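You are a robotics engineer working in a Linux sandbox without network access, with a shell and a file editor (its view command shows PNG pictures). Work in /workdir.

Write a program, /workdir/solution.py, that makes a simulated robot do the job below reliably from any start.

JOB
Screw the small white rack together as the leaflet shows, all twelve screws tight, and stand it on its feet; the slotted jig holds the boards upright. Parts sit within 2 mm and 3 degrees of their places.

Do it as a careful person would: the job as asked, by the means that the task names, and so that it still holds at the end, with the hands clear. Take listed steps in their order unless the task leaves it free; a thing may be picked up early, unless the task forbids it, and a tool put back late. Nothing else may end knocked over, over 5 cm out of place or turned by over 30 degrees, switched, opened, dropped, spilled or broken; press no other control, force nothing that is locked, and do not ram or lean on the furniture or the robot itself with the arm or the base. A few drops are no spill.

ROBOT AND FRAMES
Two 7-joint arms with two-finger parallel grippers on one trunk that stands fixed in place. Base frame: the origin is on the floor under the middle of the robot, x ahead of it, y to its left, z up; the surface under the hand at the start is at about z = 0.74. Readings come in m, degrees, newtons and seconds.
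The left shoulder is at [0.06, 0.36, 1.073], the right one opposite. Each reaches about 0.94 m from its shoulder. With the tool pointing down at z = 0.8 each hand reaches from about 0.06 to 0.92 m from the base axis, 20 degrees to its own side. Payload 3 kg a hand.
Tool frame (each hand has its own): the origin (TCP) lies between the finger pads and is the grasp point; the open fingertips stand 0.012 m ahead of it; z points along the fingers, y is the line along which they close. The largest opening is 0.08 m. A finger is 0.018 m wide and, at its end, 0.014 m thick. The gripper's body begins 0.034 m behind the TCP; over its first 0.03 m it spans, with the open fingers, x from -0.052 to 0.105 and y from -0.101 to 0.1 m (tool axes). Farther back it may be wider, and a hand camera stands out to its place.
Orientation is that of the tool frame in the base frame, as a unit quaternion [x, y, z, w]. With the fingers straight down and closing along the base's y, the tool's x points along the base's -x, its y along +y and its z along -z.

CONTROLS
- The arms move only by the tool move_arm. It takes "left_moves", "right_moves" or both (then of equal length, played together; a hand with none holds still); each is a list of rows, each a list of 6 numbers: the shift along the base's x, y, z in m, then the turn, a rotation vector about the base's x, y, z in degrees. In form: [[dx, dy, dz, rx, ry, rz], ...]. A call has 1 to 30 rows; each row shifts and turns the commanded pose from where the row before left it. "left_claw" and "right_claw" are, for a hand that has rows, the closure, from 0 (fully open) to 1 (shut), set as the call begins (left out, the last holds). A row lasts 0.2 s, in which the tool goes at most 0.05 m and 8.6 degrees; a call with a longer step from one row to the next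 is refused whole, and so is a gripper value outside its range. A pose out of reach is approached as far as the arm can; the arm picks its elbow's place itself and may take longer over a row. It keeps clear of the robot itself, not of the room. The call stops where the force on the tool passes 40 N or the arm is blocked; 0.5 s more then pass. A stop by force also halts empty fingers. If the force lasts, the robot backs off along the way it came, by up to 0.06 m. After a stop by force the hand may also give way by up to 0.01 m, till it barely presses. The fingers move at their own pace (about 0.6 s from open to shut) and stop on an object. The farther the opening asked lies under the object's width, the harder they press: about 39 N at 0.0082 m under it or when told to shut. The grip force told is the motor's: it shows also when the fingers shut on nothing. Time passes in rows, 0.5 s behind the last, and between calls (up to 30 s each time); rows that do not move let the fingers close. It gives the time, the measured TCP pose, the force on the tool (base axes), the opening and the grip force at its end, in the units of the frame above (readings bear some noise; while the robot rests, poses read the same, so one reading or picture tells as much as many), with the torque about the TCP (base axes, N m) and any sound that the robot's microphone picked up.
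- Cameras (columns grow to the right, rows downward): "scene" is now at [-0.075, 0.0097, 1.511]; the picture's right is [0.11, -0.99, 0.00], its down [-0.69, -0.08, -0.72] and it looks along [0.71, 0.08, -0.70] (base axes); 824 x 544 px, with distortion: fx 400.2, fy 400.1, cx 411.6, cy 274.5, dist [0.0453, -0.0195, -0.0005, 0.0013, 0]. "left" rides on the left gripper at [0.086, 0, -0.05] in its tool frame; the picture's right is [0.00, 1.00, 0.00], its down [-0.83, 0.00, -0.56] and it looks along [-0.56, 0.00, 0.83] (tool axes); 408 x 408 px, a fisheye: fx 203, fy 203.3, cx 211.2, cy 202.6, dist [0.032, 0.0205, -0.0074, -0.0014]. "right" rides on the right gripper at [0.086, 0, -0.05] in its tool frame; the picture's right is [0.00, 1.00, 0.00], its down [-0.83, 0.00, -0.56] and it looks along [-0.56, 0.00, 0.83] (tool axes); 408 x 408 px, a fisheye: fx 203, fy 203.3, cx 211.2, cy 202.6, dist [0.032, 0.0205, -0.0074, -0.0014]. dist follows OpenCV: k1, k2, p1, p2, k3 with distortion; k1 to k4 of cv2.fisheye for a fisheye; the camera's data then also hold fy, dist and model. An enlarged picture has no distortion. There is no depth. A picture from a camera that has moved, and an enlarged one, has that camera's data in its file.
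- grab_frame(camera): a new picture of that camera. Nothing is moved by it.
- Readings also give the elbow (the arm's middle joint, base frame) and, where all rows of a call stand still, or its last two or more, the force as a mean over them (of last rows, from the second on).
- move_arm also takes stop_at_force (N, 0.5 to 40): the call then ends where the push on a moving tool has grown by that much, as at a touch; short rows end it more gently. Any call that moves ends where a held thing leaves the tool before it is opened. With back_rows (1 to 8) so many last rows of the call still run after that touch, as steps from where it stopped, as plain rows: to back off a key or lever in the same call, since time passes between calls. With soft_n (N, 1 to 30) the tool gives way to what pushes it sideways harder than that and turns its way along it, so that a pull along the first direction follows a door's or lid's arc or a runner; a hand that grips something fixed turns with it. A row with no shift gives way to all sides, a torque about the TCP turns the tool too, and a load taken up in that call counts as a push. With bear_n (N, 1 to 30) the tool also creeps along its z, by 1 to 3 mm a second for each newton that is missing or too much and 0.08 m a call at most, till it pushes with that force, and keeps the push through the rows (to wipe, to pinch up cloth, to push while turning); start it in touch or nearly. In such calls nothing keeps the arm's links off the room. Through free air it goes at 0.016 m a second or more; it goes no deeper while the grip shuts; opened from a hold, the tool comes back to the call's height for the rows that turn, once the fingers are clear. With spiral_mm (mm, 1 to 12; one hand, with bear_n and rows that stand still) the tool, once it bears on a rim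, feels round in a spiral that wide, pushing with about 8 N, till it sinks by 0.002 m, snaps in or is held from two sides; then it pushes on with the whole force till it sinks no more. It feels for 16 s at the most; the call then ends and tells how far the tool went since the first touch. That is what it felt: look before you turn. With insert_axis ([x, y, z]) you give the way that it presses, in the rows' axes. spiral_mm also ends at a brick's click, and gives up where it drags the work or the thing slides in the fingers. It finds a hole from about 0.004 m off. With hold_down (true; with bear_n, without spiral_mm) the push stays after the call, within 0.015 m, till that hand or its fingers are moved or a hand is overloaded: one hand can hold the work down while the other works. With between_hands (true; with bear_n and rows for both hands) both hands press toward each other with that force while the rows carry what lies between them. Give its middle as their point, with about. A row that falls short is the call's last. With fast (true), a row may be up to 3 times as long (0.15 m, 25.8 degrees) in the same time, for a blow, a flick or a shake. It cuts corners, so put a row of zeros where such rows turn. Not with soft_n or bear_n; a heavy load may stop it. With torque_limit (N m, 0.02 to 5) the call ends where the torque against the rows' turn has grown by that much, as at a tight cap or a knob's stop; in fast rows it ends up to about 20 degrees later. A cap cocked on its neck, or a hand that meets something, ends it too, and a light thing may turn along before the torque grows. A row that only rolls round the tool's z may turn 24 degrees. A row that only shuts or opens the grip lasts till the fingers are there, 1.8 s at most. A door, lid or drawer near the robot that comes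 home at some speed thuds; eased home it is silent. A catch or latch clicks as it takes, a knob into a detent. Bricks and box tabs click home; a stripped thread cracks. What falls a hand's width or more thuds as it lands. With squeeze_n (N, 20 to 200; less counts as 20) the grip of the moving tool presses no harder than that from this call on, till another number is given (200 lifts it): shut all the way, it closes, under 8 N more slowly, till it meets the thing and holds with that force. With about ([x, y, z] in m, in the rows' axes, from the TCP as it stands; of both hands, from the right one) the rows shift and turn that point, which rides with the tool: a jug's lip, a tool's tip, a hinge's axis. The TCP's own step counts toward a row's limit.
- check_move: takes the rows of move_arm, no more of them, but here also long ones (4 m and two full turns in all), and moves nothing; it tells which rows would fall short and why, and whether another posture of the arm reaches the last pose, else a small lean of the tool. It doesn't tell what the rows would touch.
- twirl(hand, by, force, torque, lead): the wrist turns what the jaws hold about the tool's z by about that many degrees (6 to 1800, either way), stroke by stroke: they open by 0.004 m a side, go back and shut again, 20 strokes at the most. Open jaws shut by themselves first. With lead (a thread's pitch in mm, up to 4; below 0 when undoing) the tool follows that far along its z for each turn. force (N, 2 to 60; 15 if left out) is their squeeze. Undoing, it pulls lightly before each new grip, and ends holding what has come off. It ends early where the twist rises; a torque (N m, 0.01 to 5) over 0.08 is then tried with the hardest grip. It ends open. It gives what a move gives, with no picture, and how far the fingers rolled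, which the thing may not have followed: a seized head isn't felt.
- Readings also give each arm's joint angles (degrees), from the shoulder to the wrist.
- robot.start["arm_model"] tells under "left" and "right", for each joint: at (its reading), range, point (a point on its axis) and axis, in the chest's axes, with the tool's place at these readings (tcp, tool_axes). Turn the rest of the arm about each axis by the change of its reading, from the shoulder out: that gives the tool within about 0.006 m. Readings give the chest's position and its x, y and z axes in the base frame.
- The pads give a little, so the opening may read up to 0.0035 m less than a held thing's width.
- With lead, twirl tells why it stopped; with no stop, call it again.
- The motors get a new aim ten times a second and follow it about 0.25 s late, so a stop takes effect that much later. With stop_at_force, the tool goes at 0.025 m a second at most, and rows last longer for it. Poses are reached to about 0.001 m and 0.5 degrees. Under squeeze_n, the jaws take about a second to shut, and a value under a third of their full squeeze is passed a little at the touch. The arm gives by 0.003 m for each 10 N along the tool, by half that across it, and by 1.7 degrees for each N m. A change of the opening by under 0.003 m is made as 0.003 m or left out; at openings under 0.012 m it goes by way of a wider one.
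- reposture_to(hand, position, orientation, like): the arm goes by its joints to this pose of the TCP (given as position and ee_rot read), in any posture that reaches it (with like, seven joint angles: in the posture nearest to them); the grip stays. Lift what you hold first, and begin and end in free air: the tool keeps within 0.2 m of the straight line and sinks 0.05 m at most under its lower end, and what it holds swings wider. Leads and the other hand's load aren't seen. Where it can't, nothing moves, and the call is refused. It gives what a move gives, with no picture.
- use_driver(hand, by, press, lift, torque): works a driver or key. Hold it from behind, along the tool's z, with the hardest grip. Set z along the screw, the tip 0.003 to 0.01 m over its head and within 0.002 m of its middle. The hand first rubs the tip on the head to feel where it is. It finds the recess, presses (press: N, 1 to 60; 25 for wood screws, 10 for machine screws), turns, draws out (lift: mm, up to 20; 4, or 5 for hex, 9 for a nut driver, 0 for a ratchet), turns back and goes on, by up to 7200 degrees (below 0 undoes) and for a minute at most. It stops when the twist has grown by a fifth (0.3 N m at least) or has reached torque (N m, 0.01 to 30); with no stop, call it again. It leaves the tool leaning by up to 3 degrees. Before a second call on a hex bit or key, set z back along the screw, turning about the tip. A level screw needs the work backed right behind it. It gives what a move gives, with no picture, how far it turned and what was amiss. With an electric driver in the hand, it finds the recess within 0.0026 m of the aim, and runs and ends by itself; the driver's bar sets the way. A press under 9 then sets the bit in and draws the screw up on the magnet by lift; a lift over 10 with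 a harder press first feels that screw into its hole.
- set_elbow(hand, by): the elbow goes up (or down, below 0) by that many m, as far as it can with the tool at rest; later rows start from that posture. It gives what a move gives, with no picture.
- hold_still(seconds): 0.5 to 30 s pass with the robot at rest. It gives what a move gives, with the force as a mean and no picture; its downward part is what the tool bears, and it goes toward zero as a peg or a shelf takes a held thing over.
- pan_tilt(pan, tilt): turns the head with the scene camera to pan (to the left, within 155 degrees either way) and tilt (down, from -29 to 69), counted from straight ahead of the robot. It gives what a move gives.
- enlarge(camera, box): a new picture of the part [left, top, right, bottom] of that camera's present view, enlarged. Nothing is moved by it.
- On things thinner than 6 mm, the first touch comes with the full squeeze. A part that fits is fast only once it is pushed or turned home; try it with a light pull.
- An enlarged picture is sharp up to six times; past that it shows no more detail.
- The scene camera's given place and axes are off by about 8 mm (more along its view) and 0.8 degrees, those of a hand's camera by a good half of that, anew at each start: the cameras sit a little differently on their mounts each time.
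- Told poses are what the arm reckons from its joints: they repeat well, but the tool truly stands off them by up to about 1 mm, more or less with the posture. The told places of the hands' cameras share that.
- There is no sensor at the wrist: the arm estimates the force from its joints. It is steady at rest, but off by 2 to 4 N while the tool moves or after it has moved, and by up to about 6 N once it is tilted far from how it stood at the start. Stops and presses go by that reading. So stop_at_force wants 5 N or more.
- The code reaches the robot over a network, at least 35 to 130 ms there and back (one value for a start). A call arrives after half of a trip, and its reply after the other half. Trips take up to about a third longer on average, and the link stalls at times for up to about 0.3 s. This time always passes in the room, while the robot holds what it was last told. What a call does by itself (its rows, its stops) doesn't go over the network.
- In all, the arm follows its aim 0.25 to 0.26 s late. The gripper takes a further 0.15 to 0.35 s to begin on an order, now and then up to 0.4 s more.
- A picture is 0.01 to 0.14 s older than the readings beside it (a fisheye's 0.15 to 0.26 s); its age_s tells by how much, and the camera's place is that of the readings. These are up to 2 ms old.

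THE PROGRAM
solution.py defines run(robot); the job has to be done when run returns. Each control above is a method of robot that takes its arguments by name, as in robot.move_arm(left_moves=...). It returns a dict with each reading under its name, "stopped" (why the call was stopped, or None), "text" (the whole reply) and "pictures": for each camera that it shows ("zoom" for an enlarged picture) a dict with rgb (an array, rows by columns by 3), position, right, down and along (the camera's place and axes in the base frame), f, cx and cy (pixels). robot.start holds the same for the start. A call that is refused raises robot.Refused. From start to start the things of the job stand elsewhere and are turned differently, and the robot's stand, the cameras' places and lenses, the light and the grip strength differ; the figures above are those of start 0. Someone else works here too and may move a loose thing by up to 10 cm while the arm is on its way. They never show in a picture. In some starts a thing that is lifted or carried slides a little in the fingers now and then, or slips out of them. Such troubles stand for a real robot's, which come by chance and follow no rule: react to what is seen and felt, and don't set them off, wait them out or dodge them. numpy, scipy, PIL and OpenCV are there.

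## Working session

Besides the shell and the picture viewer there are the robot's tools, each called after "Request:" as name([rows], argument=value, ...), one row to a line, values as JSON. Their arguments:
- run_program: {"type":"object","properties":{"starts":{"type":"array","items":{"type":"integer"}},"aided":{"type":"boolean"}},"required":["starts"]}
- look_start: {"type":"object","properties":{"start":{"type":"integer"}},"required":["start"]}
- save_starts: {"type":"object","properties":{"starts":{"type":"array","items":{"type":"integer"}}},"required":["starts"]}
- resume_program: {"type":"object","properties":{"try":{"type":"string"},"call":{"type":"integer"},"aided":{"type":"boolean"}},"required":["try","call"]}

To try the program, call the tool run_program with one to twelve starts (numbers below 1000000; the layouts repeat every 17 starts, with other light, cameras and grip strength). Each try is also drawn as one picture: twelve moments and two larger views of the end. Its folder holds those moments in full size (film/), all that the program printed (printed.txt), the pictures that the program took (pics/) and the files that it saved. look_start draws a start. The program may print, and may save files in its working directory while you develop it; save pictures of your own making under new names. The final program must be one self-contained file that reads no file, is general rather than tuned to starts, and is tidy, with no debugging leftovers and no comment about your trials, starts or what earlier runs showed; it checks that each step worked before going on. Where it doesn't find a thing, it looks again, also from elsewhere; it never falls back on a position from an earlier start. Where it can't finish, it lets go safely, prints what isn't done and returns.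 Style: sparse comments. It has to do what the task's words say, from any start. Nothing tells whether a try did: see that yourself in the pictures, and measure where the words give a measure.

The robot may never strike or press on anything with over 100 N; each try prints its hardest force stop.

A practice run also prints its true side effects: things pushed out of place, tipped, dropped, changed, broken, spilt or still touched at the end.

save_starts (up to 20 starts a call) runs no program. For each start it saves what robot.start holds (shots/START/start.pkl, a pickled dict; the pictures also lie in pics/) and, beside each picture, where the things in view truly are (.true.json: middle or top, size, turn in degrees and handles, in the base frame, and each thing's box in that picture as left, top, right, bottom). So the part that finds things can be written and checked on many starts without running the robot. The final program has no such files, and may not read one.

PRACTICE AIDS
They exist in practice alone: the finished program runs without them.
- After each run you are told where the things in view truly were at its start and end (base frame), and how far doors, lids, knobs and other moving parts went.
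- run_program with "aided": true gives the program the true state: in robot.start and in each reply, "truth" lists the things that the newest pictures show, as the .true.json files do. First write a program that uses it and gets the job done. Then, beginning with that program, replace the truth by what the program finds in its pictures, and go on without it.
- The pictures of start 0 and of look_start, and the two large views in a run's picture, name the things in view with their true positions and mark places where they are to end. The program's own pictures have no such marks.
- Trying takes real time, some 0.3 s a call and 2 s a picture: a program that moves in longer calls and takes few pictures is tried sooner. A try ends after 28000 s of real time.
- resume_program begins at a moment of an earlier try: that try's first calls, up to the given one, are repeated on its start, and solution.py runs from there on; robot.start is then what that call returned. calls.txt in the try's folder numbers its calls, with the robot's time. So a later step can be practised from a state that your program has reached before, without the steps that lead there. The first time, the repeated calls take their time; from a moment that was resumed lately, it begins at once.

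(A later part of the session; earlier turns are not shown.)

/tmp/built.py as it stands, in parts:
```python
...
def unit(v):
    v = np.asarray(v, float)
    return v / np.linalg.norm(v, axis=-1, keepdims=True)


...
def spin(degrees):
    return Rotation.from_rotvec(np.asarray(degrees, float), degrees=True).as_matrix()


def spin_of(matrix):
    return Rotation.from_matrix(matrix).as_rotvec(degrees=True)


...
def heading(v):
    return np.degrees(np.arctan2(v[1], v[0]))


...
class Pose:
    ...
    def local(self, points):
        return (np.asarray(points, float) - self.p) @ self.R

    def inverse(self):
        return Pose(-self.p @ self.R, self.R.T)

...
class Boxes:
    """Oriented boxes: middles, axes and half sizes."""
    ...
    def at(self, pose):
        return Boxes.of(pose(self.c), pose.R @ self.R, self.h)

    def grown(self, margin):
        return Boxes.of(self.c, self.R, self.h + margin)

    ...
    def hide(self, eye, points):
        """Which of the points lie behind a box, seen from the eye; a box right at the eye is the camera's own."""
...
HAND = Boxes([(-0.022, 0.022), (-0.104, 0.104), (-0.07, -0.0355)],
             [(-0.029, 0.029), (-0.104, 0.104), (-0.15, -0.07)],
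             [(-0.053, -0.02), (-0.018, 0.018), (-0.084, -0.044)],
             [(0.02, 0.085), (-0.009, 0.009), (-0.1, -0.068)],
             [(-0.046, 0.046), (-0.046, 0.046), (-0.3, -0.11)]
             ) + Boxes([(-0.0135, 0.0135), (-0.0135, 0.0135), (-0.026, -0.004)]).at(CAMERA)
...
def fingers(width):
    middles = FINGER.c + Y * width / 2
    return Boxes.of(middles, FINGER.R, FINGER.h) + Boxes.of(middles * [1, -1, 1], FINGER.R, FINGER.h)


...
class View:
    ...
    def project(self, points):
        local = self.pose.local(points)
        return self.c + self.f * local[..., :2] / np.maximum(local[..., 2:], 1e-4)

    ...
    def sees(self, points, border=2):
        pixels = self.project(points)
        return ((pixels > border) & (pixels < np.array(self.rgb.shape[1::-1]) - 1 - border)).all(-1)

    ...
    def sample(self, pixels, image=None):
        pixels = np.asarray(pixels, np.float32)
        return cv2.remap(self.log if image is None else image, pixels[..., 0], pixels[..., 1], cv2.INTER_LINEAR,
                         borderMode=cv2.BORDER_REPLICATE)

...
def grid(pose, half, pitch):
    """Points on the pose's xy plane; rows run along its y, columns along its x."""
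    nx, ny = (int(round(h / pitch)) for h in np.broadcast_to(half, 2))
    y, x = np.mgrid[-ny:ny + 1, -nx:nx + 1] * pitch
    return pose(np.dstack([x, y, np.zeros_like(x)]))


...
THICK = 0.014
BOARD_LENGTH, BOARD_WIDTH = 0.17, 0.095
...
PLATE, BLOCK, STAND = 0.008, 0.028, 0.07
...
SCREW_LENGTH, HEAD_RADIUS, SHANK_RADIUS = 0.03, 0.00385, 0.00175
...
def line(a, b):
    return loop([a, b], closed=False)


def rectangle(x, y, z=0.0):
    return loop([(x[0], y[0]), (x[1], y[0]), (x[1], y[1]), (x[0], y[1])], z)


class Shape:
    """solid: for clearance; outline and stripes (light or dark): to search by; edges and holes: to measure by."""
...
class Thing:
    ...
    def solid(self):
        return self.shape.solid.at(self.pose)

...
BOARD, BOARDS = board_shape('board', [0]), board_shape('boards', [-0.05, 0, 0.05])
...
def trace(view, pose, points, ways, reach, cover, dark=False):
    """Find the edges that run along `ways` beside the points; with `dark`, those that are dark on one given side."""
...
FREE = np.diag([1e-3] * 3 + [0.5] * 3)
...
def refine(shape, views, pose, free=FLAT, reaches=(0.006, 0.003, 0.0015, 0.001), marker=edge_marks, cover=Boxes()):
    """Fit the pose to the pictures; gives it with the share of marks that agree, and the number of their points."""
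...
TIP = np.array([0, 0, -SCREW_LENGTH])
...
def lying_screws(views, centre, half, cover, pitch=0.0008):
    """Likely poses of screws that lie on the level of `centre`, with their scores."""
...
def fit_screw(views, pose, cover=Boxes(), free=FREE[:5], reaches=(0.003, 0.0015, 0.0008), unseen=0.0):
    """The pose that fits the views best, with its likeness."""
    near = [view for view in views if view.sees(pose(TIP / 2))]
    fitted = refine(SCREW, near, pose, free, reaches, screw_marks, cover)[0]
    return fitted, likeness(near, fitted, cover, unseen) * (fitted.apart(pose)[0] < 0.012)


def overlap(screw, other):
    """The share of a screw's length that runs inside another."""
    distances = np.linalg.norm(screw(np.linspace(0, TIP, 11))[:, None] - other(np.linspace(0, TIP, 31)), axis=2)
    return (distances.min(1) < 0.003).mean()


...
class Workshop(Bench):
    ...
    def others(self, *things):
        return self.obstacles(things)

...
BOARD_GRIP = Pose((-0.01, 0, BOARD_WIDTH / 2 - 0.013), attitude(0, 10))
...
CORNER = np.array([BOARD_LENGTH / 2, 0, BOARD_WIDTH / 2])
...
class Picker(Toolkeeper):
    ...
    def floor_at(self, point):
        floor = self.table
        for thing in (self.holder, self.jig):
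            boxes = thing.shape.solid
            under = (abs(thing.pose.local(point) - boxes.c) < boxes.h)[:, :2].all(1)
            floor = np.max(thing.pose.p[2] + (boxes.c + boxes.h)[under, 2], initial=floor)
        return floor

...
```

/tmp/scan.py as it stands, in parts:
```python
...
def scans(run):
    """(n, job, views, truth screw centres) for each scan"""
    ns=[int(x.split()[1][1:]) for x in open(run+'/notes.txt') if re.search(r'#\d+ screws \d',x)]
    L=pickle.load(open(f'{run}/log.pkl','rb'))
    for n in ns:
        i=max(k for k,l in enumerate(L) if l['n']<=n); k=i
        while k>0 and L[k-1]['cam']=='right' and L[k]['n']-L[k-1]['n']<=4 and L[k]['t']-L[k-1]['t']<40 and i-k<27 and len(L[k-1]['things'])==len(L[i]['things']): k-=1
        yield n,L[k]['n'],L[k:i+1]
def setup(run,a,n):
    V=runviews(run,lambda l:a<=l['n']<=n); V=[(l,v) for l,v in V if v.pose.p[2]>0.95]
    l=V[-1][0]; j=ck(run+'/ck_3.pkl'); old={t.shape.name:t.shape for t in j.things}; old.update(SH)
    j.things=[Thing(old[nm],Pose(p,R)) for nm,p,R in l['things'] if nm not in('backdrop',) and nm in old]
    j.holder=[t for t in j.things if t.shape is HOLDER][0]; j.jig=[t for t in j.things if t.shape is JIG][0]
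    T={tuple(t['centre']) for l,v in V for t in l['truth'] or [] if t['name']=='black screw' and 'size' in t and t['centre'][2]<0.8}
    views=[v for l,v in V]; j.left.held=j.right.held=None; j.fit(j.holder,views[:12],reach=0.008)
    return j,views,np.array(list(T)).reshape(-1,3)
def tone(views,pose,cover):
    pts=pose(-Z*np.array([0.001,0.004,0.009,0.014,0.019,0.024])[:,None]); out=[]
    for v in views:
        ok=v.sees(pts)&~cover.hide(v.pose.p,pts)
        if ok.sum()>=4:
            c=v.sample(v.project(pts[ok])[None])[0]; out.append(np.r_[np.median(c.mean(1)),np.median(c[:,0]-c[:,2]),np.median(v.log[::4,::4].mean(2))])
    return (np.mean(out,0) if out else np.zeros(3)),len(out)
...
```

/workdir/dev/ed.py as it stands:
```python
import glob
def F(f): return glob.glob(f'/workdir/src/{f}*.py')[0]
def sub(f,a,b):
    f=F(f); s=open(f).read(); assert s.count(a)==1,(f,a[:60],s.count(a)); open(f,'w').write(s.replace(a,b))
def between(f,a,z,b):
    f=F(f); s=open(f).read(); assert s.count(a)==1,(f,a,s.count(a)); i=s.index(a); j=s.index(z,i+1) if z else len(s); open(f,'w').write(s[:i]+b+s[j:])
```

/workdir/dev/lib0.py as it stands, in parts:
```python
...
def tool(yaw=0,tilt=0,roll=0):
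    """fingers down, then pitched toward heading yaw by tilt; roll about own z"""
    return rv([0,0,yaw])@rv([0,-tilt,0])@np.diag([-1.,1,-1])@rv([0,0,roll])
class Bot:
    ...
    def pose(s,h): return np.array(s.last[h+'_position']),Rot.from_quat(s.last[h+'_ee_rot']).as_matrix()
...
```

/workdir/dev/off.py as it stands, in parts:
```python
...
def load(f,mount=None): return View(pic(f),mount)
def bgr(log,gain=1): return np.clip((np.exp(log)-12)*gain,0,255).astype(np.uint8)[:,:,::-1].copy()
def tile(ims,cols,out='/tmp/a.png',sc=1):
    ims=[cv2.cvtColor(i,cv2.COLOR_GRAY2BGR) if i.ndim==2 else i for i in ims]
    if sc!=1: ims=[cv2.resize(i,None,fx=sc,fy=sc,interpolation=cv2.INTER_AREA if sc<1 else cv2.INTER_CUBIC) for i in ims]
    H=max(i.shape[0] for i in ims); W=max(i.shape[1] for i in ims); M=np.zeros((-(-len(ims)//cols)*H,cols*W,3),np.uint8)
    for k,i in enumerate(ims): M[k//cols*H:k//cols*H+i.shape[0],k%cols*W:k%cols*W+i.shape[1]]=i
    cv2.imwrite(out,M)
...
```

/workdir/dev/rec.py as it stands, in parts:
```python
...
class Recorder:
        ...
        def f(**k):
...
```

View /tmp/a.png

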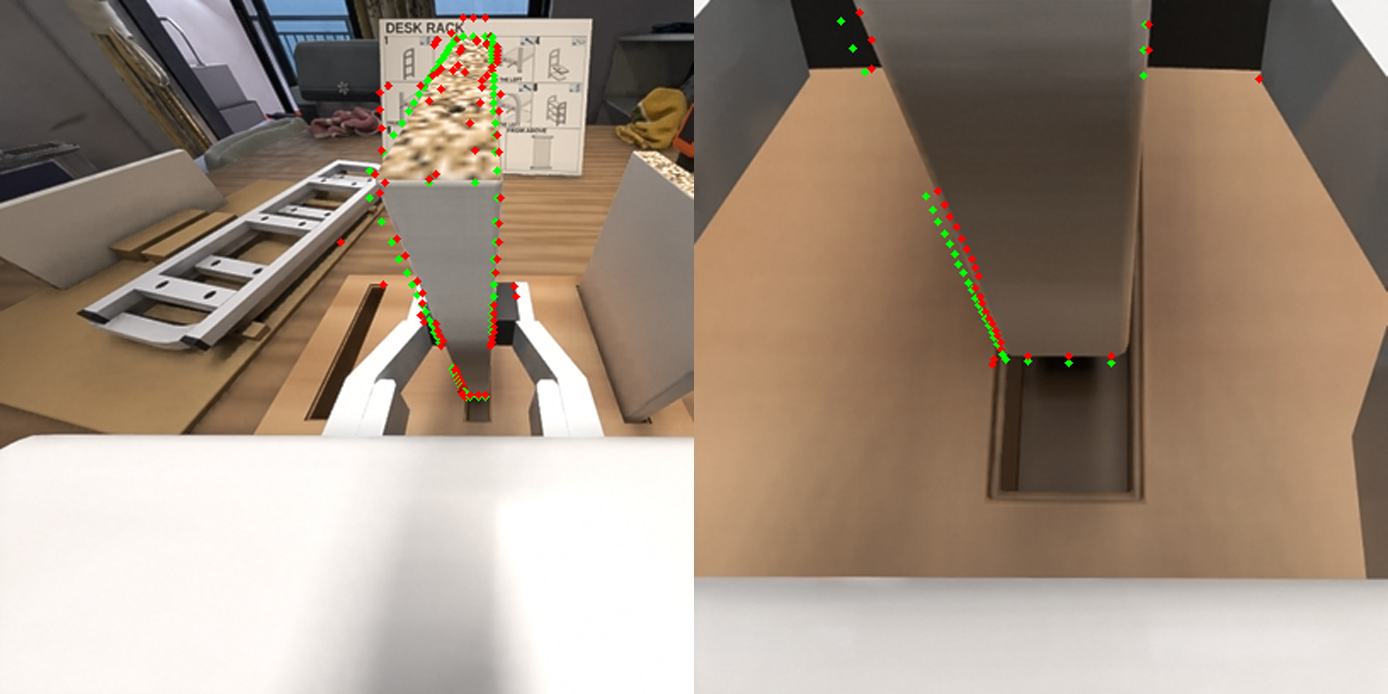

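```bash
cd /workdir; cat > /tmp/b4.py <<'E'
exec(open('/workdir/dev/off.py').read())
cases=pickle.load(open('/tmp/bcases.pkl','rb'))
L,W=BOARD_LENGTH/2,BOARD_WIDTH/2
def face(rep):
    r=rectangle((-L,L),(-THICK/2,THICK/2),W)
    return r
import functools
def marks_min(n):
    def marker(view, shape, pose, reach, cover=Boxes(), spacing=0.004):
        eye = pose.local(view.pose.p); points, ways = [], []
        for a, b, *normals in shape.edges:
            if max(unit(eye - (a + b) / 2) @ normal for normal in normals) > 0.03:
                count = max(n, int(np.linalg.norm(b - a) / spacing))
                points.append(a + (b - a) * (np.arange(count)[:, None] + 0.5) / count); ways.append(np.tile(unit(b - a), (count, 1)))
        return trace(view, pose, np.vstack(points), np.vstack(ways), reach, shape.solid.at(pose) + cover)
    return marker
FACE=Shape('f',BOARD.solid,edges=face(1))
free=FREE[[0,1,2,4,5]]
rng=np.random.default_rng(0)
res={}
for run,n,files,mount,pr,t,things in cases:
    views=[load(f,Pose(**mount)) for f in files]; tool=views[0].tool
    cover=(HAND+fingers(0.012)).at(tool)
    nominal=tool@BOARD_GRIP.inverse()
    c=np.array(t['centre']); line=[f"{run} #{n} z{c[2]:.3f} nom{np.round(nominal.local(c)*1e3).astype(int).tolist()}"]
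    for name,shape,m,reaches in (('old',BOARD,marks_min(1),(0.006,0.003,0.0015,0.001)),('f8',FACE,marks_min(10),(0.006,0.003,0.0015,0.001)),('f8s',FACE,marks_min(10),(0.004,0.002,0.001))):
        fits=[refine(shape,views,tool@Pose(R=spin(Y*turn))@BOARD_GRIP.inverse(),free,reaches,m,cover) for turn in (0,7,-7)]
        k=max(range(3),key=lambda k:fits[k][2]*(1.1 if k==0 and name!='old' else 1)); f=fits[k]
        e=f[0].local(c)*1e3; res.setdefault(name,[]).append(e)
        line.append(f"{name}:{k} {np.round(e).astype(int).tolist()} p{spin_of(nominal.R.T@f[0].R)[1]:.1f} s{f[1]:.2f}")
    if max(np.abs(r[-1]).max() for r in res.values())>2.4: print(' | '.join(line))
for k,v in res.items():
    v=np.array(v); print(k,np.median(v,0),np.percentile(abs(v-np.median(v,0)),[50,90,100],axis=0).round(1).tolist())
E
python /tmp/b4.py
```

```text
51 #439 z0.833 nom[0, 0, -2] | old:1 [0, -1, -1] p0.2 s0.82 | f8:0 [4, -1, -1] p-0.0 s0.81 | f8s:0 [2, -1, -1] p0.1 s0.79
52 #387 z0.882 nom[-1, -1, 0] | old:1 [-1, -1, 1] p0.5 s0.85 | f8:0 [3, -1, 0] p-0.2 s0.83 | f8s:0 [-2, -1, 0] p-0.0 s0.78
52 #460 z0.833 nom[0, -2, 0] | old:0 [-1, -2, 1] p-0.2 s0.84 | f8:0 [3, -2, 1] p-0.3 s0.84 | f8s:0 [0, -2, 1] p-0.1 s0.84
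53 #445 z0.833 nom[0, 0, 0] | old:1 [-1, 0, 2] p-0.5 s0.93 | f8:2 [7, 0, 2] p-0.7 s0.88 | f8s:0 [-1, 0, 2] p-0.5 s0.92
53 #468 z0.882 nom[0, 0, 1] | old:1 [0, 1, 3] p0.3 s0.98 | f8:0 [2, 1, 3] p0.2 s0.95 | f8s:0 [0, 1, 3] p0.2 s0.96
53 #508 z0.833 nom[1, 0, 0] | old:1 [-1, 0, 1] p-0.5 s0.91 | f8:0 [-2, 0, 0] p-1.1 s0.93 | f8s:1 [17, 0, 1] p0.4 s0.88
55 #346 z0.833 nom[-1, -1, 0] | old:0 [-1, 0, 0] p-0.0 s0.93 | f8:0 [6, 0, 0] p-0.4 s0.89 | f8s:0 [-1, 0, 0] p0.1 s0.90
55 #376 z0.833 nom[-2, -1, -1] | old:1 [-1, -1, -1] p0.6 s0.83 | f8:0 [6, -1, -1] p0.5 s0.87 | f8s:0 [0, -1, 0] p0.9 s0.91
55 #405 z0.833 nom[-1, -1, 0] | old:2 [-1, 0, -1] p-0.5 s0.85 | f8:0 [3, 0, 0] p0.0 s0.89 | f8s:0 [0, -1, 0] p0.3 s0.89
57 #379 z0.833 nom[0, 1, 0] | old:1 [0, 1, 1] p0.1 s0.71 | f8:0 [3, 1, 1] p-0.2 s0.68 | f8s:0 [0, 1, 1] p-0.0 s0.66
57 #401 z0.881 nom[0, 1, 1] | old:0 [4, 0, 1] p-0.8 s0.69 | f8:0 [-1, 1, 1] p-0.5 s0.75 | f8s:0 [-1, 1, 1] p-0.5 s0.75
57 #441 z0.833 nom[1, 1, 1] | old:0 [1, 0, 0] p0.1 s0.65 | f8:0 [4, 0, 1] p-0.1 s0.70 | f8s:0 [4, 0, 1] p-0.1 s0.69
58 #308 z0.882 nom[-2, -2, 0] | old:1 [-2, -2, 1] p0.1 s0.93 | f8:0 [-3, -2, 1] p-0.3 s0.94 | f8s:0 [-3, -2, 1] p-0.3 s0.94
58 #338 z0.881 nom[0, -1, 1] | old:0 [-1, -1, 1] p0.0 s0.88 | f8:0 [-3, -2, 0] p-0.3 s0.91 | f8s:0 [-3, -2, 1] p-0.3 s0.89
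58 #346 z0.833 nom[0, -1, 0] | old:1 [-1, -1, 0] p0.2 s0.94 | f8:0 [-3, -1, 0] p-0.3 s0.89 | f8s:0 [-3, -1, 0] p-0.3 s0.89
58 #367 z0.882 nom[-1, -1, 1] | old:1 [-2, -1, 1] p-0.3 s0.91 | f8:0 [-3, -1, 1] p-0.6 s0.92 | f8s:0 [-3, -1, 1] p-0.6 s0.93
59 #488 z0.881 nom[0, 0, 2] | old:0 [0, 0, 2] p-0.5 s0.91 | f8:0 [1, 0, 2] p-0.9 s0.92 | f8s:0 [-1, 0, 2] p-0.8 s0.96
59 #520 z0.883 nom[-2, 0, 2] | old:0 [-1, 0, 3] p0.1 s0.94 | f8:0 [-2, 0, 2] p-0.5 s0.94 | f8s:0 [-2, 0, 2] p-0.5 s0.94
59 #528 z0.833 nom[-1, 0, 2] | old:0 [-1, 0, 2] p-0.0 s0.94 | f8:0 [0, 0, 2] p0.0 s0.94 | f8s:0 [0, 0, 2] p0.0 s0.94Traceback (most recent call last):
  File "/tmp/b4.py", line 27, in <module>
    fits=[refine(shape,views,tool@Pose(R=spin(Y*turn))@BOARD_GRIP.inverse(),free,reaches,m,cover) for turn in (0,7,-7)]
          ~~~~~~^^^^^^^^^^^^^^^^^^^^^^^^^^^^^^^^^^^^^^^^^^^^^^^^^^^^^^^^^^^^^^^^^^^^^^^^^^^^^^^^^
  File "/tmp/built.py", line 820, in refine
    seen = [(view, marks) for view in views if (marks := marker(view, shape, pose, reach, cover))]
                                                         ~~~~~~^^^^^^^^^^^^^^^^^^^^^^^^^^^^^^^^^
  File "/tmp/b4.py", line 15, in marker
    return trace(view, pose, np.vstack(points), np.vstack(ways), reach, shape.solid.at(pose) + cover)
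                             ~~~~~~~~~^^^^^^^^
    return _nx.concatenate(arrs, 0, dtype=dtype, casting=casting)
           ~~~~~~~~~~~~~~~^^^^^^^^^^^^^^^^^^^^^^^^^^^^^^^^^^^^^^^
ValueError: need at least one array to concatenate
```

```bash
cd /workdir; cat > /tmp/b5.py <<'E'
exec(open('/workdir/dev/off.py').read())
cases=pickle.load(open('/tmp/bcases.pkl','rb'))
L,W=BOARD_LENGTH/2,BOARD_WIDTH/2
def board_end(view, pose, pitch=0.0002):
    points=grid(pose @ Pose(CORNER * [-1, 0, 1]), (0.016, 0.004), pitch)
    plan = view.plan(points)
    warmth = (plan[..., 0] - plan[..., 2]).mean(0)
    steps = np.convolve(warmth, np.repeat([-0.1, 0.1], 10), 'valid')
    return (steps.argmax()-(len(steps)-1)/2)*pitch, steps.max()
E=BOARD.edges
SIDES=Shape('f',BOARD.solid,edges=E[E[:,:2,0].max(1)>0])
free=FREE[[0,1,2,4,5]]
res={}; st=[]
def fitb(views,pose,cover,shape):
    for reach in (0.006,0.003,0.0015,0.001):
        d,s=board_end(views[0],pose); pose=pose@Pose(X*d)
        pose,share,count=refine(shape,views,pose,FREE[[1,2,4,5]],(reach,),cover=cover)
    st.append(s)
    return pose,share,count
for run,n,files,mount,pr,t,things in cases:
    views=[load(f,Pose(**mount)) for f in files]; tool=views[0].tool
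    cover=(HAND+fingers(0.012)).at(tool)
    nominal=tool@BOARD_GRIP.inverse()
    c=np.array(t['centre']); line=[f"{run} #{n} z{c[2]:.3f} nom{np.round(nominal.local(c)*1e3).astype(int).tolist()}"]
    for name,shape,dx in (('old',None,0),('all',BOARD,0),('sides',SIDES,0),('sides+',SIDES,0.008)):
        P=[tool@Pose(R=spin(Y*turn))@BOARD_GRIP.inverse()@Pose(X*dx) for turn in (0,7,-7)]
        fits=[fitb(views,p,cover,shape) if shape else refine(BOARD,views,p,free,cover=cover) for p in P]
        k=max(range(3),key=lambda k:fits[k][2]*(1.1 if k==0 and name!='old' else 1)); f=fits[k]
        e=f[0].local(c)*1e3; res.setdefault(name,[]).append(e)
        line.append(f"{name}:{k} {np.round(e).astype(int).tolist()} p{spin_of(nominal.R.T@f[0].R)[1]:.1f} s{f[1]:.2f}")
    if max(np.abs(r[-1]).max() for r in res.values())>2.9 or abs(nominal.local(c)).max()>0.003: print(' | '.join(line))
for k,v in res.items():
    v=np.array(v); print(k,np.median(v,0),np.percentile(abs(v-np.median(v,0)),[50,90,100],axis=0).round(1).tolist())
print(np.percentile(st,[0,5,50]))
E
python /tmp/b5.py
```

```text
57 #401 z0.881 nom[0, 1, 1] | old:0 [4, 0, 1] p-0.8 s0.69 | all:0 [0, 1, 1] p-0.5 s0.64 | sides:0 [0, 1, 1] p-0.6 s0.72 | sides+:0 [0, 1, 1] p-0.6 s0.71Traceback (most recent call last):
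  File "/tmp/b5.py", line 27, in <module>
    fits=[fitb(views,p,cover,shape) if shape else refine(BOARD,views,p,free,cover=cover) for p in P]
          ~~~~^^^^^^^^^^^^^^^^^^^^^
  File "/tmp/b5.py", line 17, in fitb
    pose,share,count=refine(shape,views,pose,FREE[[1,2,4,5]],(reach,),cover=cover)
                     ~~~~~~^^^^^^^^^^^^^^^^^^^^^^^^^^^^^^^^^^^^^^^^^^^^^^^^^^^^^^^
  File "/tmp/built.py", line 820, in refine
    seen = [(view, marks) for view in views if (marks := marker(view, shape, pose, reach, cover))]
                                                         ~~~~~~^^^^^^^^^^^^^^^^^^^^^^^^^^^^^^^^^
  File "/tmp/built.py", line 735, in edge_marks
    return trace(view, pose, np.vstack(points), np.vstack(ways), reach, shape.solid.at(pose) + cover)
                             ~~~~~~~~~^^^^^^^^
    return _nx.concatenate(arrs, 0, dtype=dtype, casting=casting)
           ~~~~~~~~~~~~~~~^^^^^^^^^^^^^^^^^^^^^^^^^^^^^^^^^^^^^^^
ValueError: need at least one array to concatenate
```

```bash
cd /workdir; python - <<'E'
exec(open('/workdir/dev/ed.py').read())
sub('e_f','''    return trace(view, pose, np.vstack(points), np.vstack(ways), reach, shape.solid.at(pose) + cover)
''','''    return trace(view, pose, np.vstack(points), np.vstack(ways), reach, shape.solid.at(pose) + cover) if points else None
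''')
E
python /tmp/b5.py
```

```text
57 #401 z0.881 nom[0, 1, 1] | old:0 [4, 0, 1] p-0.8 s0.69 | all:0 [0, 1, 1] p-0.5 s0.64 | sides:0 [0, 1, 1] p-0.6 s0.72 | sides+:0 [0, 1, 1] p-0.6 s0.71
60 #294 z0.882 nom[-2, -1, -1] | old:0 [2, -2, 0] p-0.1 s0.75 | all:0 [8, -2, -1] p-0.2 s0.83 | sides:0 [8, -2, -1] p-0.1 s0.85 | sides+:0 [8, -2, -1] p-0.1 s0.85
60 #304 z0.833 nom[-1, -1, -1] | old:0 [-1, -2, -1] p-0.6 s0.68 | all:0 [-4, -2, -2] p-0.6 s0.58 | sides:0 [-4, -2, -1] p-0.6 s0.69 | sides+:0 [-3, -2, -1] p-0.7 s0.69
60 #326 z0.883 nom[-1, -1, 0] | old:0 [0, -2, 0] p-0.3 s0.67 | all:0 [8, -2, -1] p-0.5 s0.81 | sides:0 [8, -2, -1] p-0.5 s0.82 | sides+:0 [0, -2, 0] p-0.3 s0.81
60 #337 z0.833 nom[-1, -1, -1] | old:0 [-2, -2, -1] p-0.9 s0.66 | all:0 [-3, -2, -1] p-0.6 s0.74 | sides:0 [-3, -2, -1] p-0.8 s0.77 | sides+:0 [-3, -2, -1] p-0.8 s0.77
60 #359 z0.882 nom[0, -1, 0] | old:0 [0, -2, 0] p-0.1 s0.69 | all:0 [9, -2, 0] p-0.5 s0.78 | sides:0 [9, -2, 0] p-0.4 s0.76 | sides+:0 [9, -2, 0] p-0.4 s0.77
63 #323 z0.883 nom[-1, 2, 0] | old:0 [5, 1, 0] p-0.2 s0.76 | all:0 [-2, 1, 0] p0.1 s0.86 | sides:0 [-2, 1, 0] p0.1 s0.91 | sides+:0 [-2, 1, 0] p0.1 s0.91
63 #363 z0.871 nom[-1, 2, 0] | old:1 [5, 2, 0] p-0.2 s0.71 | all:0 [-1, 2, 0] p0.2 s0.70 | sides:0 [-1, 2, 0] p0.0 s0.86 | sides+:0 [-1, 2, 0] p0.0 s0.86
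63 #385 z0.872 nom[0, 2, 0] | old:0 [5, 1, 0] p-0.5 s0.70 | all:0 [-1, 2, 0] p-0.2 s0.76 | sides:0 [-1, 2, 0] p-0.2 s0.85 | sides+:1 [1, 2, 0] p-0.0 s0.79
63 #399 z0.866 nom[0, 1, -1] | old:0 [-5, 1, 0] p0.8 s0.74 | all:0 [-1, 1, 0] p0.7 s0.75 | sides:2 [1, 1, 0] p0.8 s0.75 | sides+:2 [1, 1, 0] p0.8 s0.75
63 #446 z0.869 nom[-1, 2, 0] | old:0 [-5, 1, 0] p1.0 s0.75 | all:0 [-1, 1, 0] p0.8 s0.73 | sides:0 [-1, 1, 0] p0.7 s0.90 | sides+:0 [-1, 1, 0] p0.7 s0.90
63 #460 z0.869 nom[-1, 1, -1] | old:1 [5, 1, -1] p0.6 s0.76 | all:0 [-1, 1, -1] p0.9 s0.75 | sides:0 [-1, 1, -1] p0.8 s0.91 | sides+:0 [-1, 1, -1] p0.8 s0.91
64 #317 z0.882 nom[-1, -1, 0] | old:0 [-1, -1, 1] p-0.6 s0.84 | all:0 [-7, -1, 1] p-0.5 s0.73 | sides:0 [-7, -1, 1] p-0.5 s0.94 | sides+:0 [-7, -1, 1] p-0.5 s0.94
64 #401 z0.833 nom[-1, -1, 0] | old:0 [-1, -1, 0] p-0.9 s0.60 | all:0 [-9, -1, 0] p-1.2 s0.52 | sides:0 [-10, -1, 0] p-0.5 s0.64 | sides+:0 [-10, -1, 0] p-0.5 s0.64
65 #387 z0.833 nom[1, -1, 2] | old:1 [8, -1, 2] p0.0 s0.81 | all:0 [0, -1, 2] p-0.2 s0.81 | sides:0 [-3, 0, 0] p-2.5 s0.74 | sides+:1 [0, -1, 2] p-0.0 s0.83
65 #409 z0.881 nom[1, -1, 3] | old:0 [0, -1, 2] p-0.2 s0.87 | all:0 [0, -1, 2] p-0.2 s0.87 | sides:0 [-1, -1, 2] p-0.2 s0.93 | sides+:0 [-1, -1, 2] p-0.2 s0.93
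old [-0.7091 -0.692   0.5065] [[0.4, 0.8, 0.8], [2.6, 1.9, 1.8], [8.3, 2.4, 2.1]]
all [-0.6046 -0.6827  0.4426] [[0.6, 0.8, 0.8], [2.0, 1.9, 1.8], [9.7, 2.6, 2.2]]
sides [-0.7539 -0.6109  0.4764] [[0.5, 0.8, 0.8], [2.1, 1.9, 1.8], [9.8, 2.5, 2.1]]
sides+ [-0.7461 -0.6987  0.4925] [[0.5, 0.7, 0.9], [1.8, 1.9, 1.8], [9.8, 2.6, 2.1]]
[0.003  0.0697 0.2305]
```

```bash
cd /workdir; cat > /tmp/b6.py <<'E'
exec(open('/workdir/dev/off.py').read())
cases=pickle.load(open('/tmp/bcases.pkl','rb'))
ims=[]
for run,n,files,mount,pr,t,things in cases:
    if (run,n) not in (('60',294),('60',304),('64',317),('64',401),('63',323),('65',387),('57',401),('52',387)): continue
    v=load(files[0],Pose(**mount)); pose=v.tool@BOARD_GRIP.inverse()
    im=bgr(v.plan(grid(pose @ Pose(CORNER * [-1, 0, 1]), (0.02, 0.012), 0.00012)))
    cv2.putText(im,f'{run} {n}',(5,15),0,0.5,(0,255,0)); ims.append(im)
tile(ims,4)
E
python /tmp/b6.py
```

```text
(no output)
```

View /tmp/a.png

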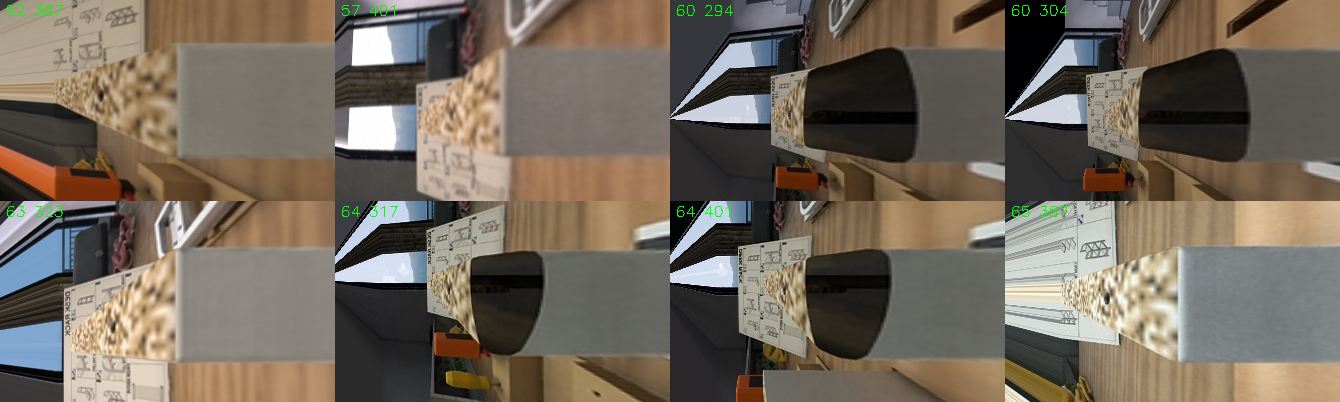

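```bash
cd /workdir; python - <<'E'
s=open('/tmp/b5.py').read()
a=s.index("    points=grid(pose @"); b=s.index("E=BOARD.edges")
s=s[:a]+'''    plan = view.plan(grid(pose @ Pose(CORNER * [-1, 0, 1]), (0.02, 0.004), pitch)).mean(0)
    steps = np.convolve(plan[:, 0] - plan[:, 2], np.repeat([-0.1, 0.1], 10), 'valid')[:-20]
    k = steps.argmax()
    clear = steps[k] > 0.12 and np.ptp(plan[k + 15:].mean(1)) < 0.3
    return ((k + 9.5) * pitch - 0.02 if clear else 0.0), steps[k]*clear
'''+s[b:]
s=s.replace("('all',BOARD,0),","").replace("print(np.percentile(st,[0,5,50]))","print(np.percentile(st,[0,5,10,20,30,50]))")
s=s.replace('''    for reach in (0.006,0.003,0.0015,0.001):
        d,s=board_end(views[0],pose); pose=pose@Pose(X*d)
        pose,share,count=refine(shape,views,pose,FREE[[1,2,4,5]],(reach,),cover=cover)
''','''    pose,share,count=refine(shape,views,pose,FREE[[1,2,4,5]],cover=cover)
    d,s=board_end(views[0],pose); pose=pose@Pose(X*d)
    pose,share,count=refine(shape,views,pose,FREE[[1,2,4,5]],cover=cover)
''')
open('/tmp/b5.py','w').write(s)
E
python /tmp/b5.py
```

```text
52 #398 z0.833 nom[0, -1, 1] | old:1 [-1, -1, 2] p0.3 s0.89 | sides:0 [-3, -1, 2] p0.3 s0.88 | sides+:0 [0, -1, 0] p-1.9 s0.63
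57 #401 z0.881 nom[0, 1, 1] | old:0 [4, 0, 1] p-0.8 s0.69 | sides:0 [0, 1, 1] p-0.6 s0.72 | sides+:0 [0, 1, 1] p-0.6 s0.74
60 #294 z0.882 nom[-2, -1, -1] | old:0 [2, -2, 0] p-0.1 s0.75 | sides:0 [-2, -2, 0] p0.1 s0.83 | sides+:0 [-10, -2, -1] p-0.3 s0.81
60 #304 z0.833 nom[-1, -1, -1] | old:0 [-1, -2, -1] p-0.6 s0.68 | sides:0 [-1, -2, -1] p-0.7 s0.70 | sides+:0 [-9, -2, -2] p-0.7 s0.70
60 #326 z0.883 nom[-1, -1, 0] | old:0 [0, -2, 0] p-0.3 s0.67 | sides:0 [-1, -2, 0] p-0.2 s0.81 | sides+:0 [-9, -2, 0] p-0.0 s0.76
60 #337 z0.833 nom[-1, -1, -1] | old:0 [-2, -2, -1] p-0.9 s0.66 | sides:0 [-1, -2, -1] p-0.7 s0.76 | sides+:0 [-9, -2, -1] p-1.0 s0.70
60 #359 z0.882 nom[0, -1, 0] | old:0 [0, -2, 0] p-0.1 s0.69 | sides:0 [0, -2, 0] p-0.2 s0.68 | sides+:0 [-8, -2, 0] p0.1 s0.70
60 #370 z0.833 nom[-1, -1, 0] | old:2 [-1, -2, -1] p-0.4 s0.73 | sides:0 [-1, -2, -1] p-0.5 s0.73 | sides+:0 [-9, -2, -1] p-0.3 s0.79
63 #323 z0.883 nom[-1, 2, 0] | old:0 [5, 1, 0] p-0.2 s0.76 | sides:0 [-2, 1, 0] p0.1 s0.91 | sides+:0 [-1, 1, 0] p0.1 s0.90
63 #363 z0.871 nom[-1, 2, 0] | old:1 [5, 2, 0] p-0.2 s0.71 | sides:0 [-2, 2, 0] p0.0 s0.86 | sides+:0 [-1, 2, 0] p-0.0 s0.85
63 #385 z0.872 nom[0, 2, 0] | old:0 [5, 1, 0] p-0.5 s0.70 | sides:0 [-1, 2, 0] p-0.2 s0.85 | sides+:0 [0, 2, 0] p-0.2 s0.85
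63 #399 z0.866 nom[0, 1, -1] | old:0 [-5, 1, 0] p0.8 s0.74 | sides:0 [-1, 1, 0] p0.7 s0.84 | sides+:0 [-4, 0, -2] p-1.8 s0.61
63 #446 z0.869 nom[-1, 2, 0] | old:0 [-5, 1, 0] p1.0 s0.75 | sides:0 [-1, 1, 0] p0.7 s0.88 | sides+:0 [0, 1, 0] p0.7 s0.89
63 #460 z0.869 nom[-1, 1, -1] | old:1 [5, 1, -1] p0.6 s0.76 | sides:0 [-1, 1, -1] p0.8 s0.91 | sides+:0 [-1, 1, -1] p0.8 s0.90
64 #280 z0.881 nom[-1, -1, 0] | old:0 [0, -2, 1] p-0.4 s0.81 | sides:0 [-1, -2, 1] p-0.4 s0.94 | sides+:0 [-9, -2, 1] p-0.3 s0.95
64 #293 z0.881 nom[0, -1, 0] | old:0 [0, -2, 0] p-0.4 s0.84 | sides:0 [0, -2, 0] p-0.4 s0.90 | sides+:0 [-8, -2, 0] p-0.3 s0.92
64 #304 z0.881 nom[0, -1, 1] | old:0 [0, -1, 1] p-0.6 s0.84 | sides:0 [0, -1, 1] p-0.6 s0.91 | sides+:0 [-8, -1, 1] p-0.5 s0.92
64 #317 z0.882 nom[-1, -1, 0] | old:0 [-1, -1, 1] p-0.6 s0.84 | sides:0 [-1, -1, 1] p-0.6 s0.94 | sides+:0 [-9, -1, 1] p-0.5 s0.92
64 #341 z0.882 nom[0, -1, 0] | old:0 [-1, -1, 1] p-0.7 s0.75 | sides:0 [0, -2, 1] p-0.7 s0.86 | sides+:0 [-8, -2, 1] p-0.6 s0.88
64 #352 z0.833 nom[0, -1, 0] | old:0 [-1, -1, 1] p-1.0 s0.68 | sides:0 [0, -1, 0] p-1.0 s0.70 | sides+:0 [-8, -1, 1] p-0.8 s0.70
64 #393 z0.881 nom[0, -1, 0] | old:0 [0, -2, 1] p-0.3 s0.78 | sides:0 [0, -2, 0] p-0.3 s0.83 | sides+:0 [-8, -2, 0] p-0.2 s0.88
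64 #401 z0.833 nom[-1, -1, 0] | old:0 [-1, -1, 0] p-0.9 s0.60 | sides:0 [-1, -1, 0] p-0.9 s0.62 | sides+:0 [-9, 0, -1] p-1.9 s0.56
65 #387 z0.833 nom[1, -1, 2] | old:1 [8, -1, 2] p0.0 s0.81 | sides:0 [0, 0, 0] p-2.2 s0.69 | sides+:0 [-3, -1, 1] p-1.3 s0.67
65 #409 z0.881 nom[1, -1, 3] | old:0 [0, -1, 2] p-0.2 s0.87 | sides:0 [-1, -1, 2] p-0.2 s0.93 | sides+:0 [0, -1, 2] p-0.2 s0.94
old [-0.7091 -0.692   0.5065] [[0.4, 0.8, 0.8], [2.6, 1.9, 1.8], [8.3, 2.4, 2.1]]
sides [-0.7546 -0.6084  0.3547] [[0.4, 0.8, 0.7], [1.0, 1.9, 1.9], [2.5, 2.5, 2.3]]
sides+ [-0.833  -0.5878  0.2714] [[0.5, 0.8, 0.8], [7.6, 1.8, 2.0], [8.7, 2.5, 2.3]]
[0.     0.     0.     0.2042 0.2247 0.2306]
```

```bash
cd /workdir; cat /tmp/scan.py; grep -c " screws " runs/050_*/notes.txt | tr '\n' ' '; grep " screws " runs/050_start53/notes.txt | cut -c1-60
```

```text
exec(open('/workdir/dev/off.py').read())
import re
Bench.note=lambda *a:None
SH={s.name:s for s in (*FRAMES,JIG,HOLDER,DRIVER,BOARD,SHELVES,SCREW)}
def scans(run):
    """(n, job, views, truth screw centres) for each scan"""
    ns=[int(x.split()[1][1:]) for x in open(run+'/notes.txt') if re.search(r'#\d+ screws \d',x)]
    L=pickle.load(open(f'{run}/log.pkl','rb'))
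    for n in ns:
        i=max(k for k,l in enumerate(L) if l['n']<=n); k=i
        while k>0 and L[k-1]['cam']=='right' and L[k]['n']-L[k-1]['n']<=4 and L[k]['t']-L[k-1]['t']<40 and i-k<27 and len(L[k-1]['things'])==len(L[i]['things']): k-=1
        yield n,L[k]['n'],L[k:i+1]
def setup(run,a,n):
    V=runviews(run,lambda l:a<=l['n']<=n); V=[(l,v) for l,v in V if v.pose.p[2]>0.95]
    l=V[-1][0]; j=ck(run+'/ck_3.pkl'); old={t.shape.name:t.shape for t in j.things}; old.update(SH)
    j.things=[Thing(old[nm],Pose(p,R)) for nm,p,R in l['things'] if nm not in('backdrop',) and nm in old]
    j.holder=[t for t in j.things if t.shape is HOLDER][0]; j.jig=[t for t in j.things if t.shape is JIG][0]
    T={tuple(t['centre']) for l,v in V for t in l['truth'] or [] if t['name']=='black screw' and 'size' in t and t['centre'][2]<0.8}
    views=[v for l,v in V]; j.left.held=j.right.held=None; j.fit(j.holder,views[:12],reach=0.008)
    return j,views,np.array(list(T)).reshape(-1,3)
def tone(views,pose,cover):
    pts=pose(-Z*np.array([0.001,0.004,0.009,0.014,0.019,0.024])[:,None]); out=[]
    for v in views:
        ok=v.sees(pts)&~cover.hide(v.pose.p,pts)
        if ok.sum()>=4:
            c=v.sample(v.project(pts[ok])[None])[0]; out.append(np.r_[np.median(c.mean(1)),np.median(c[:,0]-c[:,2]),np.median(v.log[::4,::4].mean(2))])
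    return (np.mean(out,0) if out else np.zeros(3)),len(out)
if __name__=='__main__' and len(sys.argv)>1:
  run=glob.glob('/workdir/runs/'+sys.argv[1])[0]; want=list(map(int,sys.argv[2].split(',')))
  for n,a,_ in scans(run):
    if n not in want: continue
    j,views,T=setup(run,a,n); holder=j.holder.pose; cover=j.others(*j.screws).grown([0.0012,0.0012,-0.001])
    areas=[(holder.p+Z*h,half) for h,half in ((0,(0.24,0.24)),(PLATE,(0.15,0.1)),(BLOCK,(0.15,0.1)))]
    fits=[fit_screw(views,pose,cover) for area in areas for pose,_ in lying_screws(views,*area,cover)]
    print('scan',n,len(views),'truth',len(T)); found=[]
    for pose,score in sorted(fits,key=lambda f:-f[1]):
        if score<0.5 or any(overlap(pose,o)>0.5 for o in found): continue
        found.append(pose); d=np.linalg.norm(T-pose(TIP/2),axis=1).min() if len(T) else 1
        t,k=tone(views,pose,cover)
        print('  ','REAL' if d<0.006 else 'phan',round(score,2),holder.local(pose.p).round(3),round(heading(-pose.R[:,2])),(t-[t[2],0,0]).round(2),k)
    for c in T:
        if all(np.linalg.norm(c-p(TIP/2))>0.006 for p in found): print('   MISSED',holder.local(c).round(3))
runs/050_start51/notes.txt:9 runs/050_start52/notes.txt:10 runs/050_start53/notes.txt:29 runs/050_start55/notes.txt:13 runs/050_start57/notes.txt:4 runs/050_start58/notes.txt:9 runs/050_start59/notes.txt:10 runs/050_start60/notes.txt:4 runs/050_start63/notes.txt:3 runs/050_start64/notes.txt:4 runs/050_start65/notes.txt:4 runs/050_start66/notes.txt:0  127.1 #115 screws 12 [(np.float64(-0.115), np.float64(-0.02
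 331.5 #232 screws 12 [(np.float64(-0.115), np.float64(-0.02
 420.7 #266 STEP 5 lay out the screws cpu 103 wall 02:50:28
 510.7 #316 screws 12 [(np.float64(-0.115), np.float64(-0.02
 601.6 #376 screws 11 [(np.float64(-0.115), np.float64(-0.02
 653.3 #402 screws 11 [(np.float64(-0.115), np.float64(-0.02
 888.4 #575 screws 12 [(np.float64(-0.115), np.float64(-0.02
1703.3 #1131 screws 2 [(np.float64(-0.052), np.float64(-0.11
1836.7 #1218 screws 1 [(np.float64(-0.102), np.float64(-0.09
1873.2 #1238 screws 1 [(np.float64(0.081), np.float64(0.113)
1952.3 #1281 screws 1 [(np.float64(0.078), np.float64(0.1), 
2039.8 #1339 screws 1 [(np.float64(0.112), np.float64(0.101)
2122.3 #1381 screws 1 [(np.float64(0.147), np.float64(0.093)
2186.6 #1423 screws 1 [(np.float64(-0.087), np.float64(-0.09
2246.3 #1458 screws 1 [(np.float64(0.152), np.float64(0.1), 
2326.2 #1502 screws 1 [(np.float64(0.16), np.float64(0.106),
2388.4 #1543 screws 1 [(np.float64(-0.132), np.float64(-0.09
2448.3 #1579 screws 1 [(np.float64(0.152), np.float64(0.1), 
2528.3 #1621 screws 1 [(np.float64(0.16), np.float64(0.107),
2609.2 #1678 screws 1 [(np.float64(0.149), np.float64(0.099)
2707.9 #1735 screws 1 [(np.float64(0.157), np.float64(0.104)
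2789.5 #1779 screws 1 [(np.float64(0.148), np.float64(0.096)
2851.2 #1823 screws 1 [(np.float64(0.153), np.float64(0.103)
2917.6 #1868 screws 1 [(np.float64(0.181), np.float64(0.081)
2984.7 #1913 screws 1 [(np.float64(-0.106), np.float64(-0.09
3045.3 #1954 screws 0 []
3103.2 #1986 screws 0 []
3141.8 #2003 screws 1 [(np.float64(-0.128), np.float64(-0.09
3170.7 #2020 screws 1 [(np.float64(0.002), np.float64(-0.089
```

```bash
cd /workdir; cat > /tmp/scan2.py <<'E'
import sys
sys.argv=sys.argv[:1]
exec(open('/tmp/scan.py').read())
def parts(views,pose,cover):
    total, count = np.zeros((2, 10))
    for view in views:
        if not view.sees(pose(TIP/2)): continue
        eye = unit(pose.local(view.pose.p))
        side, slant = unit(np.cross(Z, eye) + 1e-9), max(np.sqrt(1 - eye[2] ** 2), 0.3)
        pairs = [(sign * side * inner - Z * depth, sign * side * outer - Z * depth) for sign in (-1, 1)
                 for depth, inner, outer in ((0.0007, 0.0027, 0.0055), (0.009, 0, 0.0034), (0.016, 0, 0.0034), (0.024, 0, 0.003))]
        pairs += [(-Z * 0.001, Z * (HEAD_RADIUS * abs(eye[2]) + 0.002) / slant), (TIP + Z * 0.004, TIP - Z * 0.003 / slant)]
        points = pose(np.array(pairs))
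        seen = (view.sees(points) & ~cover.hide(view.pose.p, points[:, 0])[:, None]).all(1)
        tones = view.sample(view.project(points)).mean(2)
        total += np.clip((tones[:, 1] - tones[:, 0]) / 0.45, 0, 1) * seen
        count += seen
    return total/np.maximum(count,1),count
out=[]
for run in sorted(glob.glob('/workdir/runs/050_*')):
  S=list(scans(run))
  for n,a,_ in S[:1]+S[1::2][:7]:
    try: j,views,T=setup(run,a,n)
    except Exception as e: print(run,n,e); continue
    holder=j.holder.pose; cover=j.others(*j.screws).grown([0.0012,0.0012,-0.001])
    areas=[(holder.p+Z*h,half) for h,half in ((0,(0.24,0.24)),(PLATE,(0.15,0.1)),(BLOCK,(0.15,0.1)))]
    fits=[fit_screw(views,pose,cover) for area in areas for pose,_ in lying_screws(views,*area,cover)]
    found=[]
    for pose,score in sorted(fits,key=lambda f:-f[1]):
        lowest = min(end[2] - j.floor_at(end) for end in (pose.p, pose(TIP)))
        if score<0.5 or not -0.003<lowest<0.007 or any(overlap(pose,o)>0.5 for o in found): continue
        found.append(pose); d=np.linalg.norm(T-pose(TIP/2),axis=1).min() if len(T) else 1
        t,k=tone(views,pose,cover)
        out.append((run[-2:],n,'REAL' if d<0.006 else 'phan',score,holder.local(pose.p),heading(-pose.R[:,2]),lowest,t,k,*parts(views,pose,cover)))
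    for c in T:
        if all(np.linalg.norm(c-p(TIP/2))>0.006 for p in found) and np.linalg.norm(c[:2]-holder.p[:2])<0.25 and abs(c[2]-0.763)>0.002: print(run[-2:],n,'MISSED',holder.local(c).round(3),flush=True)
pickle.dump(out,open('/tmp/scans.pkl','wb'))
E
time python /tmp/scan2.py 2>&1 | head -40
```

```text
Still running in the background as job /tmp/bash_jobs.1000/0a802de6e9bd (pid 12789).
```

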